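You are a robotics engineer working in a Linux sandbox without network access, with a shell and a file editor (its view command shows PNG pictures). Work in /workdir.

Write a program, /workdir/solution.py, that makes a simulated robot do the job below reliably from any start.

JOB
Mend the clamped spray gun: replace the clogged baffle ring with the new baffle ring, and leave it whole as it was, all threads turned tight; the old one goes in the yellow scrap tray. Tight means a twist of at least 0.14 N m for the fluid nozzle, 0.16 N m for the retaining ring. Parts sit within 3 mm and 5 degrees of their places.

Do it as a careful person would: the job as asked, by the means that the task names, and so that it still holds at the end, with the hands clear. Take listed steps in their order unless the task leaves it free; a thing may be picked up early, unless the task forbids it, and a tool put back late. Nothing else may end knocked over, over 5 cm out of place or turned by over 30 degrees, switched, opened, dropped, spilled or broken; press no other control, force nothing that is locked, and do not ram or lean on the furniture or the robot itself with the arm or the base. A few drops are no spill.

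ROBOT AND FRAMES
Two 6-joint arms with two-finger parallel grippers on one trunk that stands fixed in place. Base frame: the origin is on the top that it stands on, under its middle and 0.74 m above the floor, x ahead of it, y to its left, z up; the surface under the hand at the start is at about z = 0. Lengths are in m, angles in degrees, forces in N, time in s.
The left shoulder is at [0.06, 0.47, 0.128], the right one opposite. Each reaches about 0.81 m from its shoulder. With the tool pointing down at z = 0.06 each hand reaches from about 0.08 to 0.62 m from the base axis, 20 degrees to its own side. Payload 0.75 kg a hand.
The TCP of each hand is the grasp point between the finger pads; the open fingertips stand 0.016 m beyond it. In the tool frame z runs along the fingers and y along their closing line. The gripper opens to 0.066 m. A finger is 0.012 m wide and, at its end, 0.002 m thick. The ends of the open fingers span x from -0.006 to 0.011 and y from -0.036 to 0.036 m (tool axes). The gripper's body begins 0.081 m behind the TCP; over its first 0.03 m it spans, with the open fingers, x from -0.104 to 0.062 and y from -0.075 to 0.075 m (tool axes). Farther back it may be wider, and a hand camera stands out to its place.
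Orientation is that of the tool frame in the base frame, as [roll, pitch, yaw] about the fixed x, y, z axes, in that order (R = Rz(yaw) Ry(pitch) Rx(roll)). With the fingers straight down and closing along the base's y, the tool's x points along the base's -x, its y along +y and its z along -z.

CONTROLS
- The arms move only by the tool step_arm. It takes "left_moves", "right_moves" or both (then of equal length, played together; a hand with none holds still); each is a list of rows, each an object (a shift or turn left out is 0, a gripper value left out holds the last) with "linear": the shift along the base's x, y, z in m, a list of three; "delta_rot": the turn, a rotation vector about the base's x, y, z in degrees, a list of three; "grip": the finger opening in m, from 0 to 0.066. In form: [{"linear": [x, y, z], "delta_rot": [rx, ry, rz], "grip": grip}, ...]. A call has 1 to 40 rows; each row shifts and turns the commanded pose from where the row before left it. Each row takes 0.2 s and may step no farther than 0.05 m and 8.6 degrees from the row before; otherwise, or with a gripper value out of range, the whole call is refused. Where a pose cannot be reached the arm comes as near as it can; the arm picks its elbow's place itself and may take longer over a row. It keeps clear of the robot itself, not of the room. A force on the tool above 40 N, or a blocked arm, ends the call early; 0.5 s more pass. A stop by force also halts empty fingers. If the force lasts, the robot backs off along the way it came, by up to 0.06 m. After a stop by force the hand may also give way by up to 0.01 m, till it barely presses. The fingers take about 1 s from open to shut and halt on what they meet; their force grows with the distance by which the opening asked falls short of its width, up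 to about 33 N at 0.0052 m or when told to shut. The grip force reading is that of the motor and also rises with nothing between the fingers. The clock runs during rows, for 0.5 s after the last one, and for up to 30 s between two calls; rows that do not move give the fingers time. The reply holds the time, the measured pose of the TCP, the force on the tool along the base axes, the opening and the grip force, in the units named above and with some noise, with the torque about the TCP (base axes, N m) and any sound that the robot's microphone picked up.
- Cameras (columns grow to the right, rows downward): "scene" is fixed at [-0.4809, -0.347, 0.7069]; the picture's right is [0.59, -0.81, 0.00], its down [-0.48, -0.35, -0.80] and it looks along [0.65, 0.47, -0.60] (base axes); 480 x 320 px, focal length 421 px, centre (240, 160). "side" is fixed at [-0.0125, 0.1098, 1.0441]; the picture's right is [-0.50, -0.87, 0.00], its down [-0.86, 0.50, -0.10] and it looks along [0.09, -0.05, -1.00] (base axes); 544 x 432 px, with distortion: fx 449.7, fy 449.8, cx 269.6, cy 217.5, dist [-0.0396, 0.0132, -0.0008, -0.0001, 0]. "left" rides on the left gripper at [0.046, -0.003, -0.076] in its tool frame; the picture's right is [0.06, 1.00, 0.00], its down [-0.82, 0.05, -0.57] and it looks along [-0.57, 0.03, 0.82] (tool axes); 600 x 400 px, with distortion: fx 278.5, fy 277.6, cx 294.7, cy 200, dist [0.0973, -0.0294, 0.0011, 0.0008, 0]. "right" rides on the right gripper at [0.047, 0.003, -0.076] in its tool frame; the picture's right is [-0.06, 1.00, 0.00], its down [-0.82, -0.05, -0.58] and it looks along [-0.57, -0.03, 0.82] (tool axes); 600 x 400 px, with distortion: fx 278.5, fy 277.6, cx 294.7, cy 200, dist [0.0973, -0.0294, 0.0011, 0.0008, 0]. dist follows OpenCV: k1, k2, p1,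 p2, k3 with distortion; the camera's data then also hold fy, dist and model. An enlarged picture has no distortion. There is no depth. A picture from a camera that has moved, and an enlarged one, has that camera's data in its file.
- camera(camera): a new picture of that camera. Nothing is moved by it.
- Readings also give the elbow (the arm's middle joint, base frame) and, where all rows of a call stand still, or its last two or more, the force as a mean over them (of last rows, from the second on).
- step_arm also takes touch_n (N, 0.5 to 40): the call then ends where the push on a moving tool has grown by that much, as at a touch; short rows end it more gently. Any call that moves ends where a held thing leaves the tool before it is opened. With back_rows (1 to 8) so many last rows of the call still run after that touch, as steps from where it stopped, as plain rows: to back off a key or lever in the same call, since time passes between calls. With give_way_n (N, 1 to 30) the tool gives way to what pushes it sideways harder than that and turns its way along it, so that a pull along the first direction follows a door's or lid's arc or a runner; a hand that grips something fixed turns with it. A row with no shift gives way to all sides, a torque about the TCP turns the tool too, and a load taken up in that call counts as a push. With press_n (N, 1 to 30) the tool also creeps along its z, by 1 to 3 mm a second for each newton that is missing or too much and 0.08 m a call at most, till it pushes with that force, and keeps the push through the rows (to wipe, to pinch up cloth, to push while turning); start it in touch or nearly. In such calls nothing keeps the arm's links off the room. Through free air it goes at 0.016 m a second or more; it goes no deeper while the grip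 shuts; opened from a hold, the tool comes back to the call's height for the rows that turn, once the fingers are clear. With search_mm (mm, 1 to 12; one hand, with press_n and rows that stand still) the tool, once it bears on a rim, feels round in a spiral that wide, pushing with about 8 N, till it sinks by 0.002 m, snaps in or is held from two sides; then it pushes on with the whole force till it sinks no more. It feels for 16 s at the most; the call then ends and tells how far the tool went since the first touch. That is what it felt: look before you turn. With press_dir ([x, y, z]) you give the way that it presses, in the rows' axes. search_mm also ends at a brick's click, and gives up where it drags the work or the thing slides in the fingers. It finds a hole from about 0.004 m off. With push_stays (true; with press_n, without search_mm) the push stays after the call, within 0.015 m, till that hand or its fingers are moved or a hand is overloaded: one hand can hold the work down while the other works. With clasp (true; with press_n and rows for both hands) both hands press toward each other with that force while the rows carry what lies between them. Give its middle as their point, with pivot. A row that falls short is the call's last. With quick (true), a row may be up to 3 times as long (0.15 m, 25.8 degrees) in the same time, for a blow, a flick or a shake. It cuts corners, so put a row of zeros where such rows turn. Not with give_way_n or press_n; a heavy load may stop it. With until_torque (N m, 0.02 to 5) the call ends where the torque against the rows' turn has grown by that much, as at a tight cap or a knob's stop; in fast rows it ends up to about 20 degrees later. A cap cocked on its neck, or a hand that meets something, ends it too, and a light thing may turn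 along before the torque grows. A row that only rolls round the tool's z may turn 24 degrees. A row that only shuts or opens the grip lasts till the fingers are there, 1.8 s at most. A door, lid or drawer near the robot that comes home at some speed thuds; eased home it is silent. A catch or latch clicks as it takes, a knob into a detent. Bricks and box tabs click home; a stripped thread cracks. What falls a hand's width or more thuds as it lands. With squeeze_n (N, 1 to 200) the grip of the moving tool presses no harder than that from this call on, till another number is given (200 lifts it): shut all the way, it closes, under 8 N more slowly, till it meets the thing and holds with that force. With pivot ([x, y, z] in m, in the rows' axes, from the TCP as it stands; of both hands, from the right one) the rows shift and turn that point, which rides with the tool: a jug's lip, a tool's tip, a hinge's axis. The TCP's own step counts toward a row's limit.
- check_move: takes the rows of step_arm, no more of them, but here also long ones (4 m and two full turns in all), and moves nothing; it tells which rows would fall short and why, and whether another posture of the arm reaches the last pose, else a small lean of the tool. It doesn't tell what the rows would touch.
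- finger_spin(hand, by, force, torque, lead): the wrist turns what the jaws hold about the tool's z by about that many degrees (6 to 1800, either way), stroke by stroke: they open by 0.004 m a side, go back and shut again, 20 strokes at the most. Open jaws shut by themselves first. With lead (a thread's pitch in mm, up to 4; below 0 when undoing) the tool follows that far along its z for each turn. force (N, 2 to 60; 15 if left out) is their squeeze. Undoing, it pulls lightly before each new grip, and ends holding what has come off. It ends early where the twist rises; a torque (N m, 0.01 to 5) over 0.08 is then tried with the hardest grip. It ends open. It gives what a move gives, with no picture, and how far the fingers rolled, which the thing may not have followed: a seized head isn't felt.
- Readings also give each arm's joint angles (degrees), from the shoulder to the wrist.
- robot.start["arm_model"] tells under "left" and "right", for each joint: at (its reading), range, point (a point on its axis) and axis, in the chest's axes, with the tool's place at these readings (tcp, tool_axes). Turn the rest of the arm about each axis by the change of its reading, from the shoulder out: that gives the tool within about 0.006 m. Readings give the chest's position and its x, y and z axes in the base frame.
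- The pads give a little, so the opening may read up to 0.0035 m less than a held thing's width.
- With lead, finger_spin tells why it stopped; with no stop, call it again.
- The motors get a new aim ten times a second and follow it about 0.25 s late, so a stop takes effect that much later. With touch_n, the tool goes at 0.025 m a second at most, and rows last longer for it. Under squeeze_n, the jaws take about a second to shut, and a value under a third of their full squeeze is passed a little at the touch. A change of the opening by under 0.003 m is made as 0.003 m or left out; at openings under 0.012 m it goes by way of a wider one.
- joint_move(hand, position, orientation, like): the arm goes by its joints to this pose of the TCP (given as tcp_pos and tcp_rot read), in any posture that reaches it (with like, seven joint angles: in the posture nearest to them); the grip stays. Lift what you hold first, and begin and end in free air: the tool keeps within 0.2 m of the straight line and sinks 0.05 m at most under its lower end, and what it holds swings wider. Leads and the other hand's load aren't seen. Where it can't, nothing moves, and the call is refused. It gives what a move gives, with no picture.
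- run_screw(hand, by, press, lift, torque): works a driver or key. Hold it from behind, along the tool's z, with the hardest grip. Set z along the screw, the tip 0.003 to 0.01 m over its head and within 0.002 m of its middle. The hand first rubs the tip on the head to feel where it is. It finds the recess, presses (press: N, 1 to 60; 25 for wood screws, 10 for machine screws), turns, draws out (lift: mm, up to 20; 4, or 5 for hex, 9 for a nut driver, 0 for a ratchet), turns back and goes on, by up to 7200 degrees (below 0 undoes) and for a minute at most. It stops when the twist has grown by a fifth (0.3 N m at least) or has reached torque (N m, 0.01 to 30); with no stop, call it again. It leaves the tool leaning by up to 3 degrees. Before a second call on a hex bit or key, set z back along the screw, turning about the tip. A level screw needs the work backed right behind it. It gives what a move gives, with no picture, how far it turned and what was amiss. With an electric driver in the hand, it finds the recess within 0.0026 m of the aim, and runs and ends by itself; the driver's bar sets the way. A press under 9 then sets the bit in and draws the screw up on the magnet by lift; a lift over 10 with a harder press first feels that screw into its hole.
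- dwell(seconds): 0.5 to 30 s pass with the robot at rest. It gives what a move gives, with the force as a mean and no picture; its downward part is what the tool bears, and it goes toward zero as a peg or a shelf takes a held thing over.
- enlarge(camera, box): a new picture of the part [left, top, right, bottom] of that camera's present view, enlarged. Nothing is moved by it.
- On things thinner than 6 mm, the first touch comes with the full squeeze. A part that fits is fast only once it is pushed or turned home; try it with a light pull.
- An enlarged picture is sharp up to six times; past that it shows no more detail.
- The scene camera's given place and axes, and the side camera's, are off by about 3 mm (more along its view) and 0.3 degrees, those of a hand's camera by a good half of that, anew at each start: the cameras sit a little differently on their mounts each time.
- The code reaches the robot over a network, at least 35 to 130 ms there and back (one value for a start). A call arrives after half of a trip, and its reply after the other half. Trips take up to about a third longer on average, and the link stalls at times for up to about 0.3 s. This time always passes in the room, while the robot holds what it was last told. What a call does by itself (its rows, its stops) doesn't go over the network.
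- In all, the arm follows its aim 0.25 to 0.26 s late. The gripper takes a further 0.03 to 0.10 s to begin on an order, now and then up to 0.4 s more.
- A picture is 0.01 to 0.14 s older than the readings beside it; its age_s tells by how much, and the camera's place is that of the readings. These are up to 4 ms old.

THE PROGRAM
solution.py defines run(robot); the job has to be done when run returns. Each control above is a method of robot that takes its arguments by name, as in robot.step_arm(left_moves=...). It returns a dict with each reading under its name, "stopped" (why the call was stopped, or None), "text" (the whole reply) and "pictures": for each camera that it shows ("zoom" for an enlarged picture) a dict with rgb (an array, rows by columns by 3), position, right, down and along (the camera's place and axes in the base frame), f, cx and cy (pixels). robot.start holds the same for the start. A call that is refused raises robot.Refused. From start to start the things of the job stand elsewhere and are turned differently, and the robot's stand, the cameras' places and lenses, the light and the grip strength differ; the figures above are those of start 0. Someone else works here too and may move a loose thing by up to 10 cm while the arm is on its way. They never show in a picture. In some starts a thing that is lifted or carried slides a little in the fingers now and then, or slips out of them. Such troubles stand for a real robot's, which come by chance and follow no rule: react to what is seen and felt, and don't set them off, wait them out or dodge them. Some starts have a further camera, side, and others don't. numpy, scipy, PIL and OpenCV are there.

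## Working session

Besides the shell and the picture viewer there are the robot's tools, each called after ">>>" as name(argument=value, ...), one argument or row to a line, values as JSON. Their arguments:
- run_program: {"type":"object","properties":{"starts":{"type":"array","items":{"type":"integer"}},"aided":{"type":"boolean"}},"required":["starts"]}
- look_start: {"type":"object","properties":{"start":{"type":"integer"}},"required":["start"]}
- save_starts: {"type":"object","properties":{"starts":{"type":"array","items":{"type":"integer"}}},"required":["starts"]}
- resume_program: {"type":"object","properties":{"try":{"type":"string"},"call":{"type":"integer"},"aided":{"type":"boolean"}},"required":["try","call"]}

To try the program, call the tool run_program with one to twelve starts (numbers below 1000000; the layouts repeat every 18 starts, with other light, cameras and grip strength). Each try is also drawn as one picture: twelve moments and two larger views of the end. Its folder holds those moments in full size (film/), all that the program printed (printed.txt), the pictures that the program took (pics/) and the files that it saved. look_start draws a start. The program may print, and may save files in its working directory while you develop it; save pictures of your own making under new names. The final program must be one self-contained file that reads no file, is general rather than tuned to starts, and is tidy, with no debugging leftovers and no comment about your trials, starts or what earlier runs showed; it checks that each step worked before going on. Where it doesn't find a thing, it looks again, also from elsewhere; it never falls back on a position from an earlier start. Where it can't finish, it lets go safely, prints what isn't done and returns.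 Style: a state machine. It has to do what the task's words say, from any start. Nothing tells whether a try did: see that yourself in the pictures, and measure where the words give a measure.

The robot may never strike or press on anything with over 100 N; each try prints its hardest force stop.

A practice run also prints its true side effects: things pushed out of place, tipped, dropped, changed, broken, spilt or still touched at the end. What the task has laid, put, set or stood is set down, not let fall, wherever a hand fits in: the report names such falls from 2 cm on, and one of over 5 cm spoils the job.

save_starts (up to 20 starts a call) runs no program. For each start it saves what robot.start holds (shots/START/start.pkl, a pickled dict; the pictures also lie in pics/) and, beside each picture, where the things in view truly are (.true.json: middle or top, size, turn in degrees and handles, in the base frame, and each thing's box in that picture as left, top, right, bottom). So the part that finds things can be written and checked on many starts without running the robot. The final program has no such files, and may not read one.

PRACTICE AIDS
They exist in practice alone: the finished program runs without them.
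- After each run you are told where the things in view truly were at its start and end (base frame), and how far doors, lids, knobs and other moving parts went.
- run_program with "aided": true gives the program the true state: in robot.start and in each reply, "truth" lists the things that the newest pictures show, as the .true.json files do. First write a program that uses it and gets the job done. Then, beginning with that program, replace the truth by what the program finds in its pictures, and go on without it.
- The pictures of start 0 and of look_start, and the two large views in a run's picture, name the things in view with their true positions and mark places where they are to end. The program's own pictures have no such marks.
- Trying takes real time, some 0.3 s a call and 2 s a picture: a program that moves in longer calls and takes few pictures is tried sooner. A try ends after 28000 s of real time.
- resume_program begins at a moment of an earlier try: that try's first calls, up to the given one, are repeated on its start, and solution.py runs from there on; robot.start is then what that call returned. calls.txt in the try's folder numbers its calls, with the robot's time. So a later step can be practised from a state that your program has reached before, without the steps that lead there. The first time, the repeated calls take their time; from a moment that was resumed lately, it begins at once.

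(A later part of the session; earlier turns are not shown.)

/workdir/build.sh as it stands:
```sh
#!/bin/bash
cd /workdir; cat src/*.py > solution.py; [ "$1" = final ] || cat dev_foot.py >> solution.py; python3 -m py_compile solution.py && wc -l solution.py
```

```bash
cd /workdir && ./build.sh final && md5sum solution.py final_a.py
```

```text
1950 solution.py
1a57d8d9e90ac8e12d2fa8ad1c567895  solution.py
1a57d8d9e90ac8e12d2fa8ad1c567895  final_a.py
```

>>> run_program(
  starts=[1011,1012,1013,1014,1015,1016,1017,1018,2345,7770,31415,987654],
)

```text
start 1011: the program ran to its end; ended at 871 s after 641 calls; force stops 0; side effects: none; picture: runs/039_start1011/film.png
truly, at the start (base frame, m): new baffle ring middle [0.15, 0.189, 0.017], turned 150.0 degrees; air cap middle [0.129, 0.04, 0.155], turned -90.0 degrees; retaining ring middle [0.129, 0.04, 0.136], turned -90.0 degrees; scrap top [0.158, -0.226, 0.004], turned -82.0 degrees; spray gun leaflet middle [0.333, 0.081, 0.133], turned -94.0 degrees; clamped spray gun middle [0.129, 0.01, 0.068], turned -90.0 degrees; yellow scrap tray middle [0.158, -0.226, 0.015], turned -82.0 degrees; gun parts board middle [0.083, 0.248, 0.014], turned -76.0 degrees
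truly, at the end (base frame, m): new baffle ring middle [0.128, 0.041, 0.135], turned -45.0 degrees; air cap middle [0.129, 0.04, 0.155], turned -92.0 degrees; fluid nozzle middle [0.129, 0.04, 0.142], turned 30.0 degrees; retaining ring middle [0.129, 0.04, 0.136], turned -77.0 degrees; clogged baffle ring middle [0.155, -0.219, 0.009], turned -105.0 degrees; scrap top [0.158, -0.226, 0.004], turned -82.0 degrees; spray gun leaflet middle [0.333, 0.081, 0.133], turned -94.0 degrees; gun parts board middle [0.084, 0.247, 0.014], turned -77.0 degrees; yellow scrap tray middle [0.158, -0.226, 0.015], turned -82.0 degrees; clamped spray gun middle [0.129, 0.01, 0.068], turned -90.0 degrees
Done.

start 1012: the program ran to its end; ended at 844 s after 652 calls; force stops 0; side effects: none; picture: runs/039_start1012/film.png
truly, at the start (base frame, m): new baffle ring middle [0.226, 0.227, 0.017], turned -27.0 degrees; air cap middle [0.179, 0.04, 0.155], turned -90.0 degrees; retaining ring middle [0.179, 0.04, 0.136], turned -90.0 degrees; scrap top [0.159, -0.217, 0.004], turned -70.0 degrees; spray gun leaflet middle [0.394, 0.08, 0.133], turned -87.0 degrees; clamped spray gun middle [0.179, 0.01, 0.068], turned -90.0 degrees; gun parts board middle [0.141, 0.236, 0.014], turned -81.0 degrees; yellow scrap tray middle [0.159, -0.217, 0.015], turned -70.0 degrees
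truly, at the end (base frame, m): new baffle ring middle [0.179, 0.041, 0.135], turned 46.0 degrees; air cap middle [0.179, 0.04, 0.155], turned -90.0 degrees; fluid nozzle middle [0.179, 0.04, 0.142], turned 122.0 degrees; retaining ring middle [0.179, 0.04, 0.136], turned -61.0 degrees; clogged baffle ring middle [0.16, -0.21, 0.009], turned -103.0 degrees; scrap top [0.159, -0.217, 0.004], turned -70.0 degrees; gun parts board middle [0.141, 0.236, 0.014], turned -81.0 degrees; spray gun leaflet middle [0.394, 0.08, 0.133], turned -87.0 degrees; yellow scrap tray middle [0.159, -0.217, 0.015], turned -70.0 degrees; clamped spray gun middle [0.179, 0.01, 0.068], turned -90.0 degrees
Setback: the fluid nozzle does not go down
Done.

start 1013: the program ran to its end; ended at 831 s after 630 calls; force stops 0; side effects: none; picture: runs/039_start1013/film.png
truly, at the start (base frame, m): new baffle ring middle [0.09, 0.278, 0.017], turned -66.0 degrees; air cap middle [0.179, 0.04, 0.155], turned -90.0 degrees; retaining ring middle [0.179, 0.04, 0.136], turned -90.0 degrees; scrap top [0.101, -0.213, 0.004], turned -82.0 degrees; spray gun leaflet middle [0.396, -0.013, 0.133], turned -95.0 degrees; gun parts board middle [0.159, 0.23, 0.014], turned -100.0 degrees; clamped spray gun middle [0.179, 0.01, 0.068], turned -90.0 degrees
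truly, at the end (base frame, m): new baffle ring middle [0.179, 0.039, 0.135], turned -90.0 degrees; air cap middle [0.179, 0.04, 0.155], turned -89.0 degrees; fluid nozzle middle [0.179, 0.04, 0.142], turned -102.0 degrees; retaining ring middle [0.179, 0.04, 0.136], turned -58.0 degrees; clogged baffle ring middle [0.102, -0.211, 0.009], turned -89.0 degrees; scrap top [0.101, -0.213, 0.004], turned -82.0 degrees; gun parts board middle [0.159, 0.23, 0.014], turned -100.0 degrees; clamped spray gun middle [0.179, 0.01, 0.068], turned -90.0 degrees; yellow scrap tray middle [0.101, -0.213, 0.015], turned -82.0 degrees; spray gun leaflet middle [0.396, -0.013, 0.133], turned -95.0 degrees
Done.

start 1014: the program ran to its end; ended at 896 s after 654 calls; force stops 0; side effects: none; picture: runs/039_start1014/film.png
truly, at the start (base frame, m): new baffle ring middle [0.066, 0.175, 0.017], turned -82.0 degrees; air cap middle [0.179, 0.04, 0.155], turned -90.0 degrees; retaining ring middle [0.179, 0.04, 0.136], turned -90.0 degrees; scrap top [0.144, -0.185, 0.004], turned -85.0 degrees; spray gun leaflet middle [0.365, 0.009, 0.133], turned -89.0 degrees; clamped spray gun middle [0.179, 0.01, 0.068], turned -90.0 degrees; yellow scrap tray middle [0.144, -0.185, 0.015], turned -85.0 degrees; gun parts board middle [0.096, 0.266, 0.014], turned -63.0 degrees
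truly, at the end (base frame, m): new baffle ring middle [0.179, 0.039, 0.135], turned 0.0 degrees; air cap middle [0.179, 0.04, 0.156], turned -89.0 degrees; fluid nozzle middle [0.179, 0.04, 0.142], turned -86.0 degrees; retaining ring middle [0.179, 0.04, 0.136], turned -97.0 degrees; clogged baffle ring middle [0.145, -0.179, 0.009], turned -89.0 degrees; scrap top [0.144, -0.185, 0.004], turned -85.0 degrees; gun parts board middle [0.096, 0.265, 0.014], turned -63.0 degrees; yellow scrap tray middle [0.144, -0.185, 0.015], turned -85.0 degrees; clamped spray gun middle [0.179, 0.01, 0.068], turned -90.0 degrees; spray gun leaflet middle [0.365, 0.009, 0.133], turned -89.0 degrees
Done.

start 1015: the program ran to its end; ended at 1158 s after 887 calls; force stops 0; side effects: none; picture: runs/039_start1015/film.png
truly, at the start (base frame, m): new baffle ring middle [0.065, 0.324, 0.017], turned 67.0 degrees; air cap middle [0.179, 0.04, 0.155], turned -90.0 degrees; retaining ring middle [0.179, 0.04, 0.136], turned -90.0 degrees; scrap top [0.115, -0.244, 0.004], turned -75.0 degrees; spray gun leaflet middle [0.364, -0.014, 0.133], turned -87.0 degrees; clamped spray gun middle [0.179, 0.01, 0.068], turned -90.0 degrees; gun parts board middle [0.102, 0.257, 0.014], turned -92.0 degrees; lacquer bottle middle [0.179, -0.71, 0.02], turned -180.0 degrees; yellow scrap tray middle [0.115, -0.244, 0.015], turned -75.0 degrees; red touch-up bottle middle [0.079, -0.7, 0.02], turned -180.0 degrees
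truly, at the end (base frame, m): new baffle ring middle [0.178, 0.041, 0.135], turned 136.0 degrees; air cap middle [0.179, 0.04, 0.156], turned -92.0 degrees; fluid nozzle middle [0.179, 0.04, 0.142], turned -90.0 degrees; retaining ring middle [0.179, 0.04, 0.136], turned -84.0 degrees; clogged baffle ring middle [0.115, -0.243, 0.009], turned -92.0 degrees; scrap top [0.115, -0.244, 0.004], turned -75.0 degrees; gun parts board middle [0.102, 0.257, 0.014], turned -92.0 degrees; yellow scrap tray middle [0.115, -0.244, 0.015], turned -75.0 degrees; clamped spray gun middle [0.179, 0.01, 0.068], turned -90.0 degrees; spray gun leaflet middle [0.364, -0.014, 0.133], turned -87.0 degrees
The air cap does not sit right yet.
The air cap has turned.
The air cap does not sit right yet.
Done.

start 1016: the program ran to its end; ended at 1200 s after 924 calls; force stops 0; side effects: none; picture: runs/039_start1016/film.png
truly, at the start (base frame, m): new baffle ring middle [0.005, 0.24, 0.005], turned 123.0 degrees; air cap middle [0.129, 0.04, 0.155], turned -90.0 degrees; retaining ring middle [0.129, 0.04, 0.136], turned -90.0 degrees; scrap top [0.021, -0.223, 0.004], turned -79.0 degrees; spray gun leaflet middle [0.334, -0.008, 0.133], turned -98.0 degrees; gun parts board middle [0.107, 0.247, 0.014], turned -89.0 degrees; clamped spray gun middle [0.129, 0.01, 0.068], turned -90.0 degrees
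truly, at the end (base frame, m): new baffle ring middle [0.13, 0.04, 0.135], turned 44.0 degrees; air cap middle [0.129, 0.04, 0.155], turned -88.0 degrees; fluid nozzle middle [0.129, 0.04, 0.142], turned -120.0 degrees; retaining ring middle [0.129, 0.04, 0.136], turned -13.0 degrees; clogged baffle ring middle [0.025, -0.22, 0.009], turned -75.0 degrees; scrap top [0.021, -0.223, 0.004], turned -79.0 degrees; gun parts board middle [0.107, 0.247, 0.014], turned -89.0 degrees; spray gun leaflet middle [0.334, -0.008, 0.133], turned -98.0 degrees; clamped spray gun middle [0.129, 0.01, 0.068], turned -90.0 degrees; yellow scrap tray middle [0.021, -0.223, 0.015], turned -79.0 degrees
Setback: the fingers missed the fluid nozzle
Setback: the air cap does not go down
The air cap has turned.
The air cap does not sit right yet.
Setback: the air cap does not go down
Setback: the air cap does not go down
Done.

start 1017: the program ran to its end; ended at 944 s after 744 calls; force stops 0; side effects: none; picture: runs/039_start1017/film.png
truly, at the start (base frame, m): new baffle ring middle [0.054, 0.267, 0.017], turned 144.0 degrees; air cap middle [0.129, -0.01, 0.155], turned -90.0 degrees; retaining ring middle [0.129, -0.01, 0.136], turned -90.0 degrees; scrap top [0.018, -0.258, 0.004], turned -122.0 degrees; spray gun leaflet middle [0.334, -0.066, 0.133], turned -88.0 degrees; clamped spray gun middle [0.129, -0.04, 0.068], turned -90.0 degrees; gun parts board middle [0.126, 0.241, 0.014], turned -88.0 degrees; yellow scrap tray middle [0.018, -0.258, 0.015], turned -122.0 degrees
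truly, at the end (base frame, m): new baffle ring middle [0.129, -0.01, 0.135], turned -135.0 degrees; air cap middle [0.129, -0.01, 0.156], turned -88.0 degrees; fluid nozzle middle [0.129, -0.01, 0.142], turned -92.0 degrees; retaining ring middle [0.129, -0.01, 0.136], turned -78.0 degrees; clogged baffle ring middle [0.013, -0.256, 0.009], turned -74.0 degrees; scrap top [0.018, -0.258, 0.004], turned -122.0 degrees; gun parts board middle [0.126, 0.241, 0.014], turned -89.0 degrees; spray gun leaflet middle [0.334, -0.066, 0.133], turned -88.0 degrees; yellow scrap tray middle [0.018, -0.258, 0.015], turned -122.0 degrees; clamped spray gun middle [0.129, -0.04, 0.068], turned -90.0 degrees
Setback: the air cap does not go down
Setback: the air cap does not go down
Setback: the retaining ring does not go down
Setback: the retaining ring does not go down
Done.

start 1018: the program ran to its end; ended at 950 s after 711 calls; force stops 0; side effects: none; picture: runs/039_start1018/film.png
truly, at the start (base frame, m): new baffle ring middle [0.159, 0.204, 0.017], turned -52.0 degrees; air cap middle [0.179, 0.04, 0.155], turned -90.0 degrees; retaining ring middle [0.179, 0.04, 0.136], turned -90.0 degrees; scrap top [0.074, -0.217, 0.004], turned -71.0 degrees; spray gun leaflet middle [0.401, 0.049, 0.133], turned -87.0 degrees; gun parts board middle [0.167, 0.253, 0.014], turned -89.0 degrees; clamped spray gun middle [0.179, 0.01, 0.068], turned -90.0 degrees; lacquer bottle middle [0.179, -0.71, 0.02], turned -180.0 degrees
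truly, at the end (base frame, m): new baffle ring middle [0.179, 0.04, 0.135], turned 180.0 degrees; air cap middle [0.179, 0.04, 0.156], turned -89.0 degrees; fluid nozzle middle [0.179, 0.04, 0.142], turned -69.0 degrees; retaining ring middle [0.179, 0.04, 0.136], turned -94.0 degrees; clogged baffle ring middle [0.073, -0.215, 0.009], turned -73.0 degrees; scrap top [0.074, -0.217, 0.004], turned -71.0 degrees; gun parts board middle [0.167, 0.253, 0.014], turned -89.0 degrees; spray gun leaflet middle [0.401, 0.049, 0.133], turned -87.0 degrees; clamped spray gun middle [0.179, 0.01, 0.068], turned -90.0 degrees; yellow scrap tray middle [0.074, -0.217, 0.015], turned -71.0 degrees
Setback: the fluid nozzle does not go down
Setback: the air cap does not go down
Setback: the air cap does not go down
Done.

start 2345: the program ran to its end; ended at 911 s after 709 calls; force stops 0; side effects: none; picture: runs/039_start2345/film.png
truly, at the start (base frame, m): new baffle ring middle [0.09, 0.278, 0.017], turned -66.0 degrees; air cap middle [0.179, 0.04, 0.155], turned -90.0 degrees; retaining ring middle [0.179, 0.04, 0.136], turned -90.0 degrees; scrap top [0.101, -0.213, 0.004], turned -82.0 degrees; gun parts board middle [0.159, 0.23, 0.014], turned -100.0 degrees; spray gun leaflet middle [0.396, -0.013, 0.133], turned -95.0 degrees; clamped spray gun middle [0.179, 0.01, 0.068], turned -90.0 degrees; lacquer bottle middle [0.179, -0.71, 0.02], turned -180.0 degrees
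truly, at the end (base frame, m): new baffle ring middle [0.179, 0.041, 0.135], turned 44.0 degrees; air cap middle [0.179, 0.04, 0.156], turned -91.0 degrees; fluid nozzle middle [0.179, 0.04, 0.142], turned -88.0 degrees; retaining ring middle [0.179, 0.04, 0.136], turned -67.0 degrees; clogged baffle ring middle [0.101, -0.206, 0.009], turned -90.0 degrees; scrap top [0.101, -0.213, 0.004], turned -82.0 degrees; gun parts board middle [0.159, 0.23, 0.014], turned -100.0 degrees; clamped spray gun middle [0.179, 0.01, 0.068], turned -90.0 degrees; yellow scrap tray middle [0.101, -0.213, 0.015], turned -82.0 degrees; spray gun leaflet middle [0.396, -0.013, 0.133], turned -95.0 degrees
The air cap does not sit right yet.
Done.

start 7770: the program ran to its end; ended at 934 s after 652 calls; force stops 0; side effects: none; picture: runs/039_start7770/film.png
truly, at the start (base frame, m): new baffle ring middle [0.084, 0.194, 0.017], turned -80.0 degrees; air cap middle [0.179, 0.04, 0.155], turned -90.0 degrees; retaining ring middle [0.179, 0.04, 0.136], turned -90.0 degrees; scrap top [0.106, -0.204, 0.004], turned -82.0 degrees; spray gun leaflet middle [0.396, 0.062, 0.133], turned -98.0 degrees; clamped spray gun middle [0.179, 0.01, 0.068], turned -90.0 degrees; gun parts board middle [0.104, 0.245, 0.014], turned -119.0 degrees; yellow scrap tray middle [0.106, -0.204, 0.015], turned -82.0 degrees
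truly, at the end (base frame, m): new baffle ring middle [0.179, 0.04, 0.135], turned 0.0 degrees; air cap middle [0.179, 0.04, 0.156], turned -91.0 degrees; fluid nozzle middle [0.179, 0.04, 0.142], turned 2.0 degrees; retaining ring middle [0.179, 0.04, 0.136], turned -81.0 degrees; clogged baffle ring middle [0.106, -0.2, 0.009], turned -87.0 degrees; scrap top [0.106, -0.204, 0.004], turned -82.0 degrees; gun parts board middle [0.104, 0.245, 0.014], turned -119.0 degrees; spray gun leaflet middle [0.396, 0.062, 0.133], turned -98.0 degrees; clamped spray gun middle [0.179, 0.01, 0.068], turned -90.0 degrees; yellow scrap tray middle [0.106, -0.204, 0.015], turned -82.0 degrees
Setback: the left arm was stopped: stopped in row 15 (left hand): the held thing left the tool; the commanded pose is now the measured one
Done.

start 31415: the program ran to its end; ended at 825 s after 605 calls; force stops 0; side effects: none; picture: runs/039_start31415/film.png
truly, at the start (base frame, m): new baffle ring middle [0.09, 0.278, 0.017], turned -66.0 degrees; air cap middle [0.179, 0.04, 0.155], turned -90.0 degrees; retaining ring middle [0.179, 0.04, 0.136], turned -90.0 degrees; scrap top [0.101, -0.213, 0.004], turned -82.0 degrees; spray gun leaflet middle [0.396, -0.013, 0.133], turned -95.0 degrees; gun parts board middle [0.159, 0.23, 0.014], turned -100.0 degrees; clamped spray gun middle [0.179, 0.01, 0.068], turned -90.0 degrees; lacquer bottle middle [0.179, -0.71, 0.02], turned -180.0 degrees; red touch-up bottle middle [0.079, -0.7, 0.02], turned -180.0 degrees
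truly, at the end (base frame, m): new baffle ring middle [0.179, 0.041, 0.135], turned 45.0 degrees; air cap middle [0.179, 0.04, 0.156], turned -88.0 degrees; fluid nozzle middle [0.179, 0.04, 0.142], turned -89.0 degrees; retaining ring middle [0.179, 0.04, 0.136], turned -84.0 degrees; clogged baffle ring middle [0.102, -0.211, 0.009], turned -89.0 degrees; scrap top [0.101, -0.213, 0.004], turned -82.0 degrees; gun parts board middle [0.16, 0.229, 0.014], turned -100.0 degrees; clamped spray gun middle [0.179, 0.01, 0.068], turned -90.0 degrees; yellow scrap tray middle [0.101, -0.213, 0.015], turned -82.0 degrees; spray gun leaflet middle [0.396, -0.013, 0.133], turned -95.0 degrees
Done.

start 987654: the program ran to its end; ended at 855 s after 631 calls; force stops 0; side effects: none; picture: runs/039_start987654/film.png
truly, at the start (base frame, m): new baffle ring middle [0.084, 0.194, 0.017], turned -80.0 degrees; air cap middle [0.179, 0.04, 0.155], turned -90.0 degrees; retaining ring middle [0.179, 0.04, 0.136], turned -90.0 degrees; scrap top [0.106, -0.204, 0.004], turned -82.0 degrees; spray gun leaflet middle [0.396, 0.062, 0.133], turned -98.0 degrees; clamped spray gun middle [0.179, 0.01, 0.068], turned -90.0 degrees; gun parts board middle [0.104, 0.245, 0.014], turned -119.0 degrees; lacquer bottle middle [0.179, -0.71, 0.02], turned -180.0 degrees
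truly, at the end (base frame, m): new baffle ring middle [0.179, 0.04, 0.135], turned -135.0 degrees; air cap middle [0.179, 0.04, 0.156], turned -90.0 degrees; fluid nozzle middle [0.179, 0.04, 0.142], turned 2.0 degrees; retaining ring middle [0.179, 0.04, 0.136], turned -81.0 degrees; clogged baffle ring middle [0.103, -0.2, 0.009], turned -88.0 degrees; scrap top [0.106, -0.204, 0.004], turned -82.0 degrees; gun parts board middle [0.104, 0.245, 0.014], turned -119.0 degrees; spray gun leaflet middle [0.396, 0.062, 0.133], turned -98.0 degrees; clamped spray gun middle [0.179, 0.01, 0.068], turned -90.0 degrees; yellow scrap tray middle [0.106, -0.204, 0.015], turned -82.0 degrees
Setback: the retaining ring does not go down
Done.
```

View /workdir/runs/039_start7770/film.png

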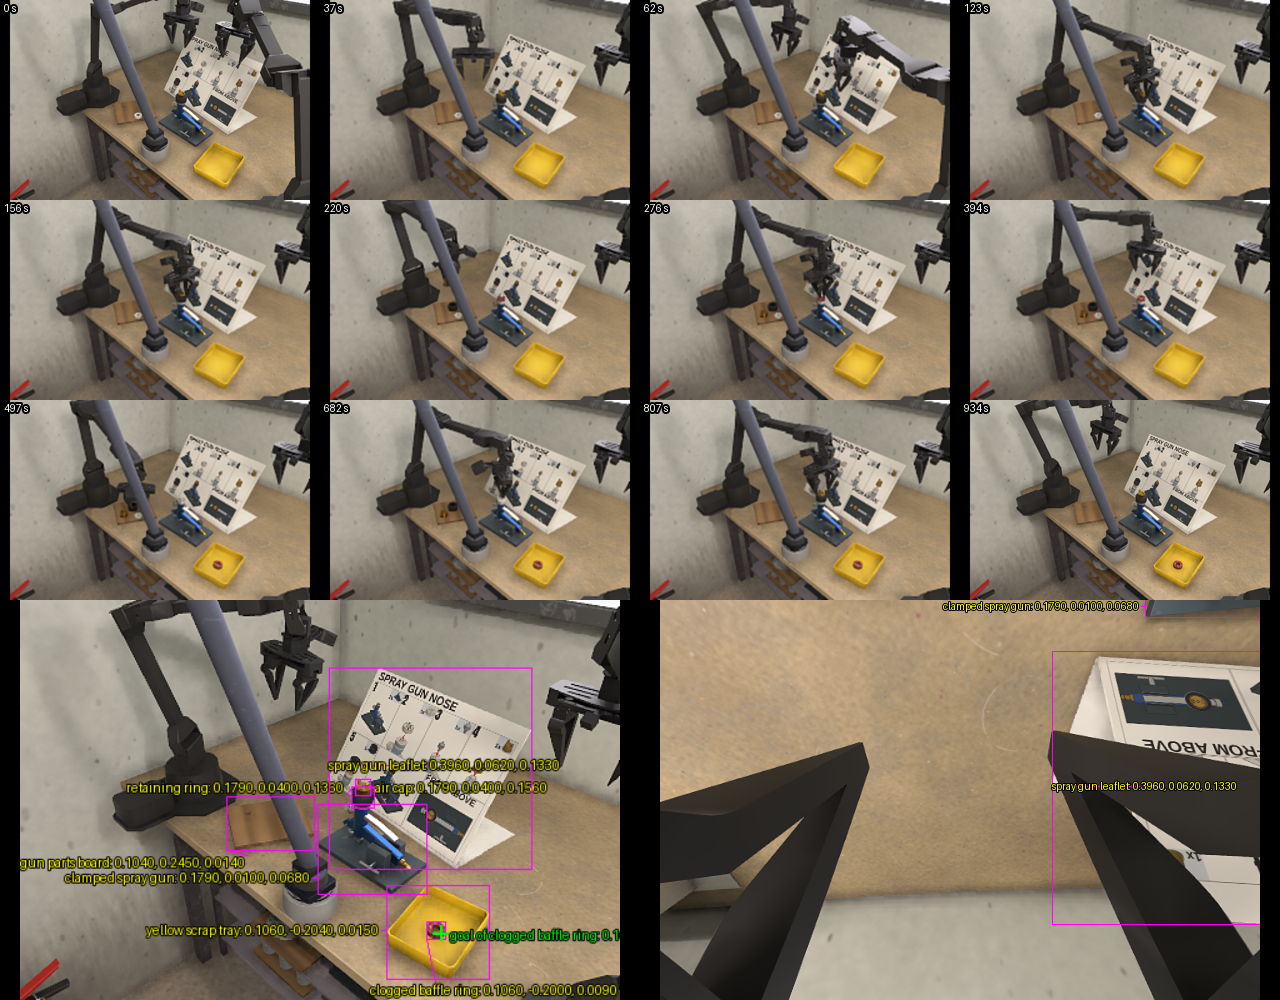

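```bash
cd /workdir && grep -n -v 'step_arm$\|enlarge$' runs/039_start7770/calls.txt | awk '{print}' | sed -n '28,80p' | cut -c1-160 | tr '\n' ';'; echo; ls runs/039_start7770/pics | grep png | wc -l; for s in 039_start1016 039_start1017; do echo $s; cat runs/$s/printed.txt; done; md5sum solution.py runs/039_start7770/solution.py
```

```text
111:111 184.5 s camera;142:142 220.6 s camera;220:220 323.2 s joint_move;222:222 331.6 s camera;224:224 336.5 s camera;226:226 341.3 s camera;228:228 343.8 s camera;230:230 348.1 s camera;232:232 352.5 s camera;234:234 359.8 s camera;241:241 394.1 s joint_move;260:260 433.9 s camera;274:274 451.6 s camera;276:276 456.6 s camera;278:278 461.7 s camera;280:280 468.6 s camera;282:282 472.8 s camera;284:284 477.3 s camera;286:286 484.7 s camera;
117
039_start1016
Setback: the fingers missed the fluid nozzle
Setback: the air cap does not go down
The air cap has turned.
The air cap does not sit right yet.
Setback: the air cap does not go down
Setback: the air cap does not go down
Done.
039_start1017
Setback: the air cap does not go down
Setback: the air cap does not go down
Setback: the retaining ring does not go down
Setback: the retaining ring does not go down
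Done.
1a57d8d9e90ac8e12d2fa8ad1c567895  solution.py
1a57d8d9e90ac8e12d2fa8ad1c567895  runs/039_start7770/solution.py
```

```bash
cd /workdir && n=$(awk '$1<=240 && ($4=="camera"||$4=="enlarge")' runs/039_start7770/calls.txt | wc -l); echo $n; ls runs/039_start7770/pics | grep png | sed -n "$((n-10)),$((n+6))p" | tr '\n' ' '; python3 - <<E
import glob,cv2,numpy as np
f=sorted(glob.glob('runs/039_start7770/pics/*.png'))
n=$n
sel=f[n-8:n+4]
ims=[cv2.putText(cv2.resize(cv2.imread(p),(300,200)),p.split('/')[-1],(4,14),0,0.45,(0,0,255),1) for p in sel]
cv2.imwrite('view/slip7770.png',np.vstack([np.hstack(ims[i:i+4]) for i in (0,4,8)]))
E
```

```text
59
184_zoom.png 197_zoom.png 217_zoom.png 228_zoom.png 247_zoom.png 255_left.png 257_left.png 259_left.png 261_left.png 263_left.png 266_left.png 268_left.png 270_zoom.png 273_zoom.png 275_zoom.png 279_zoom.png 283_zoom.png 
```

View /workdir/view/slip7770.png

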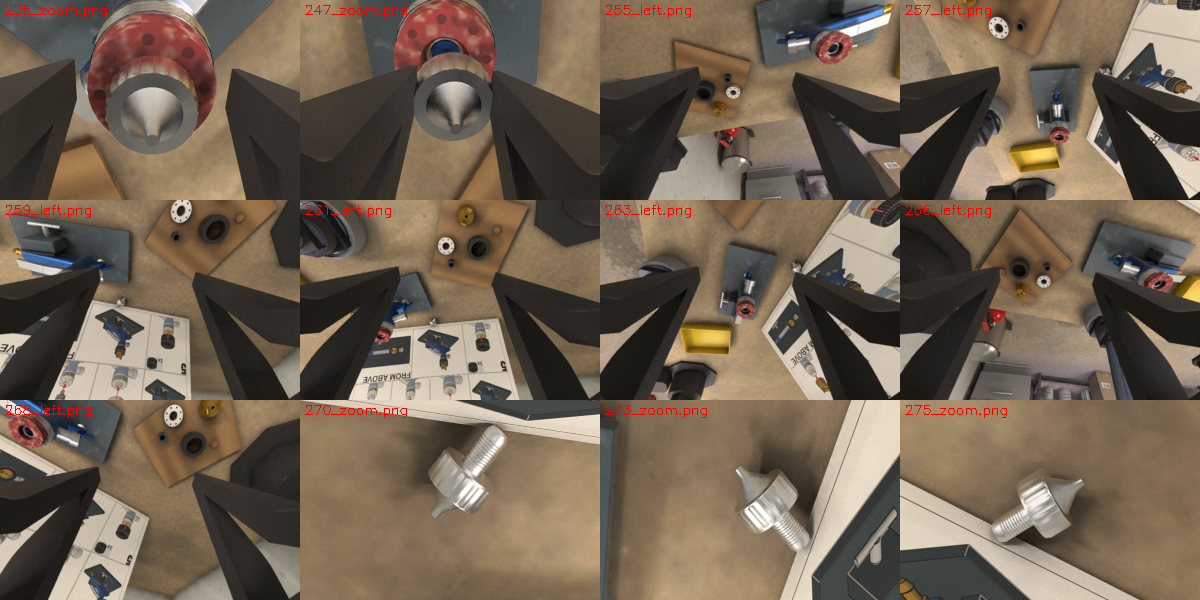

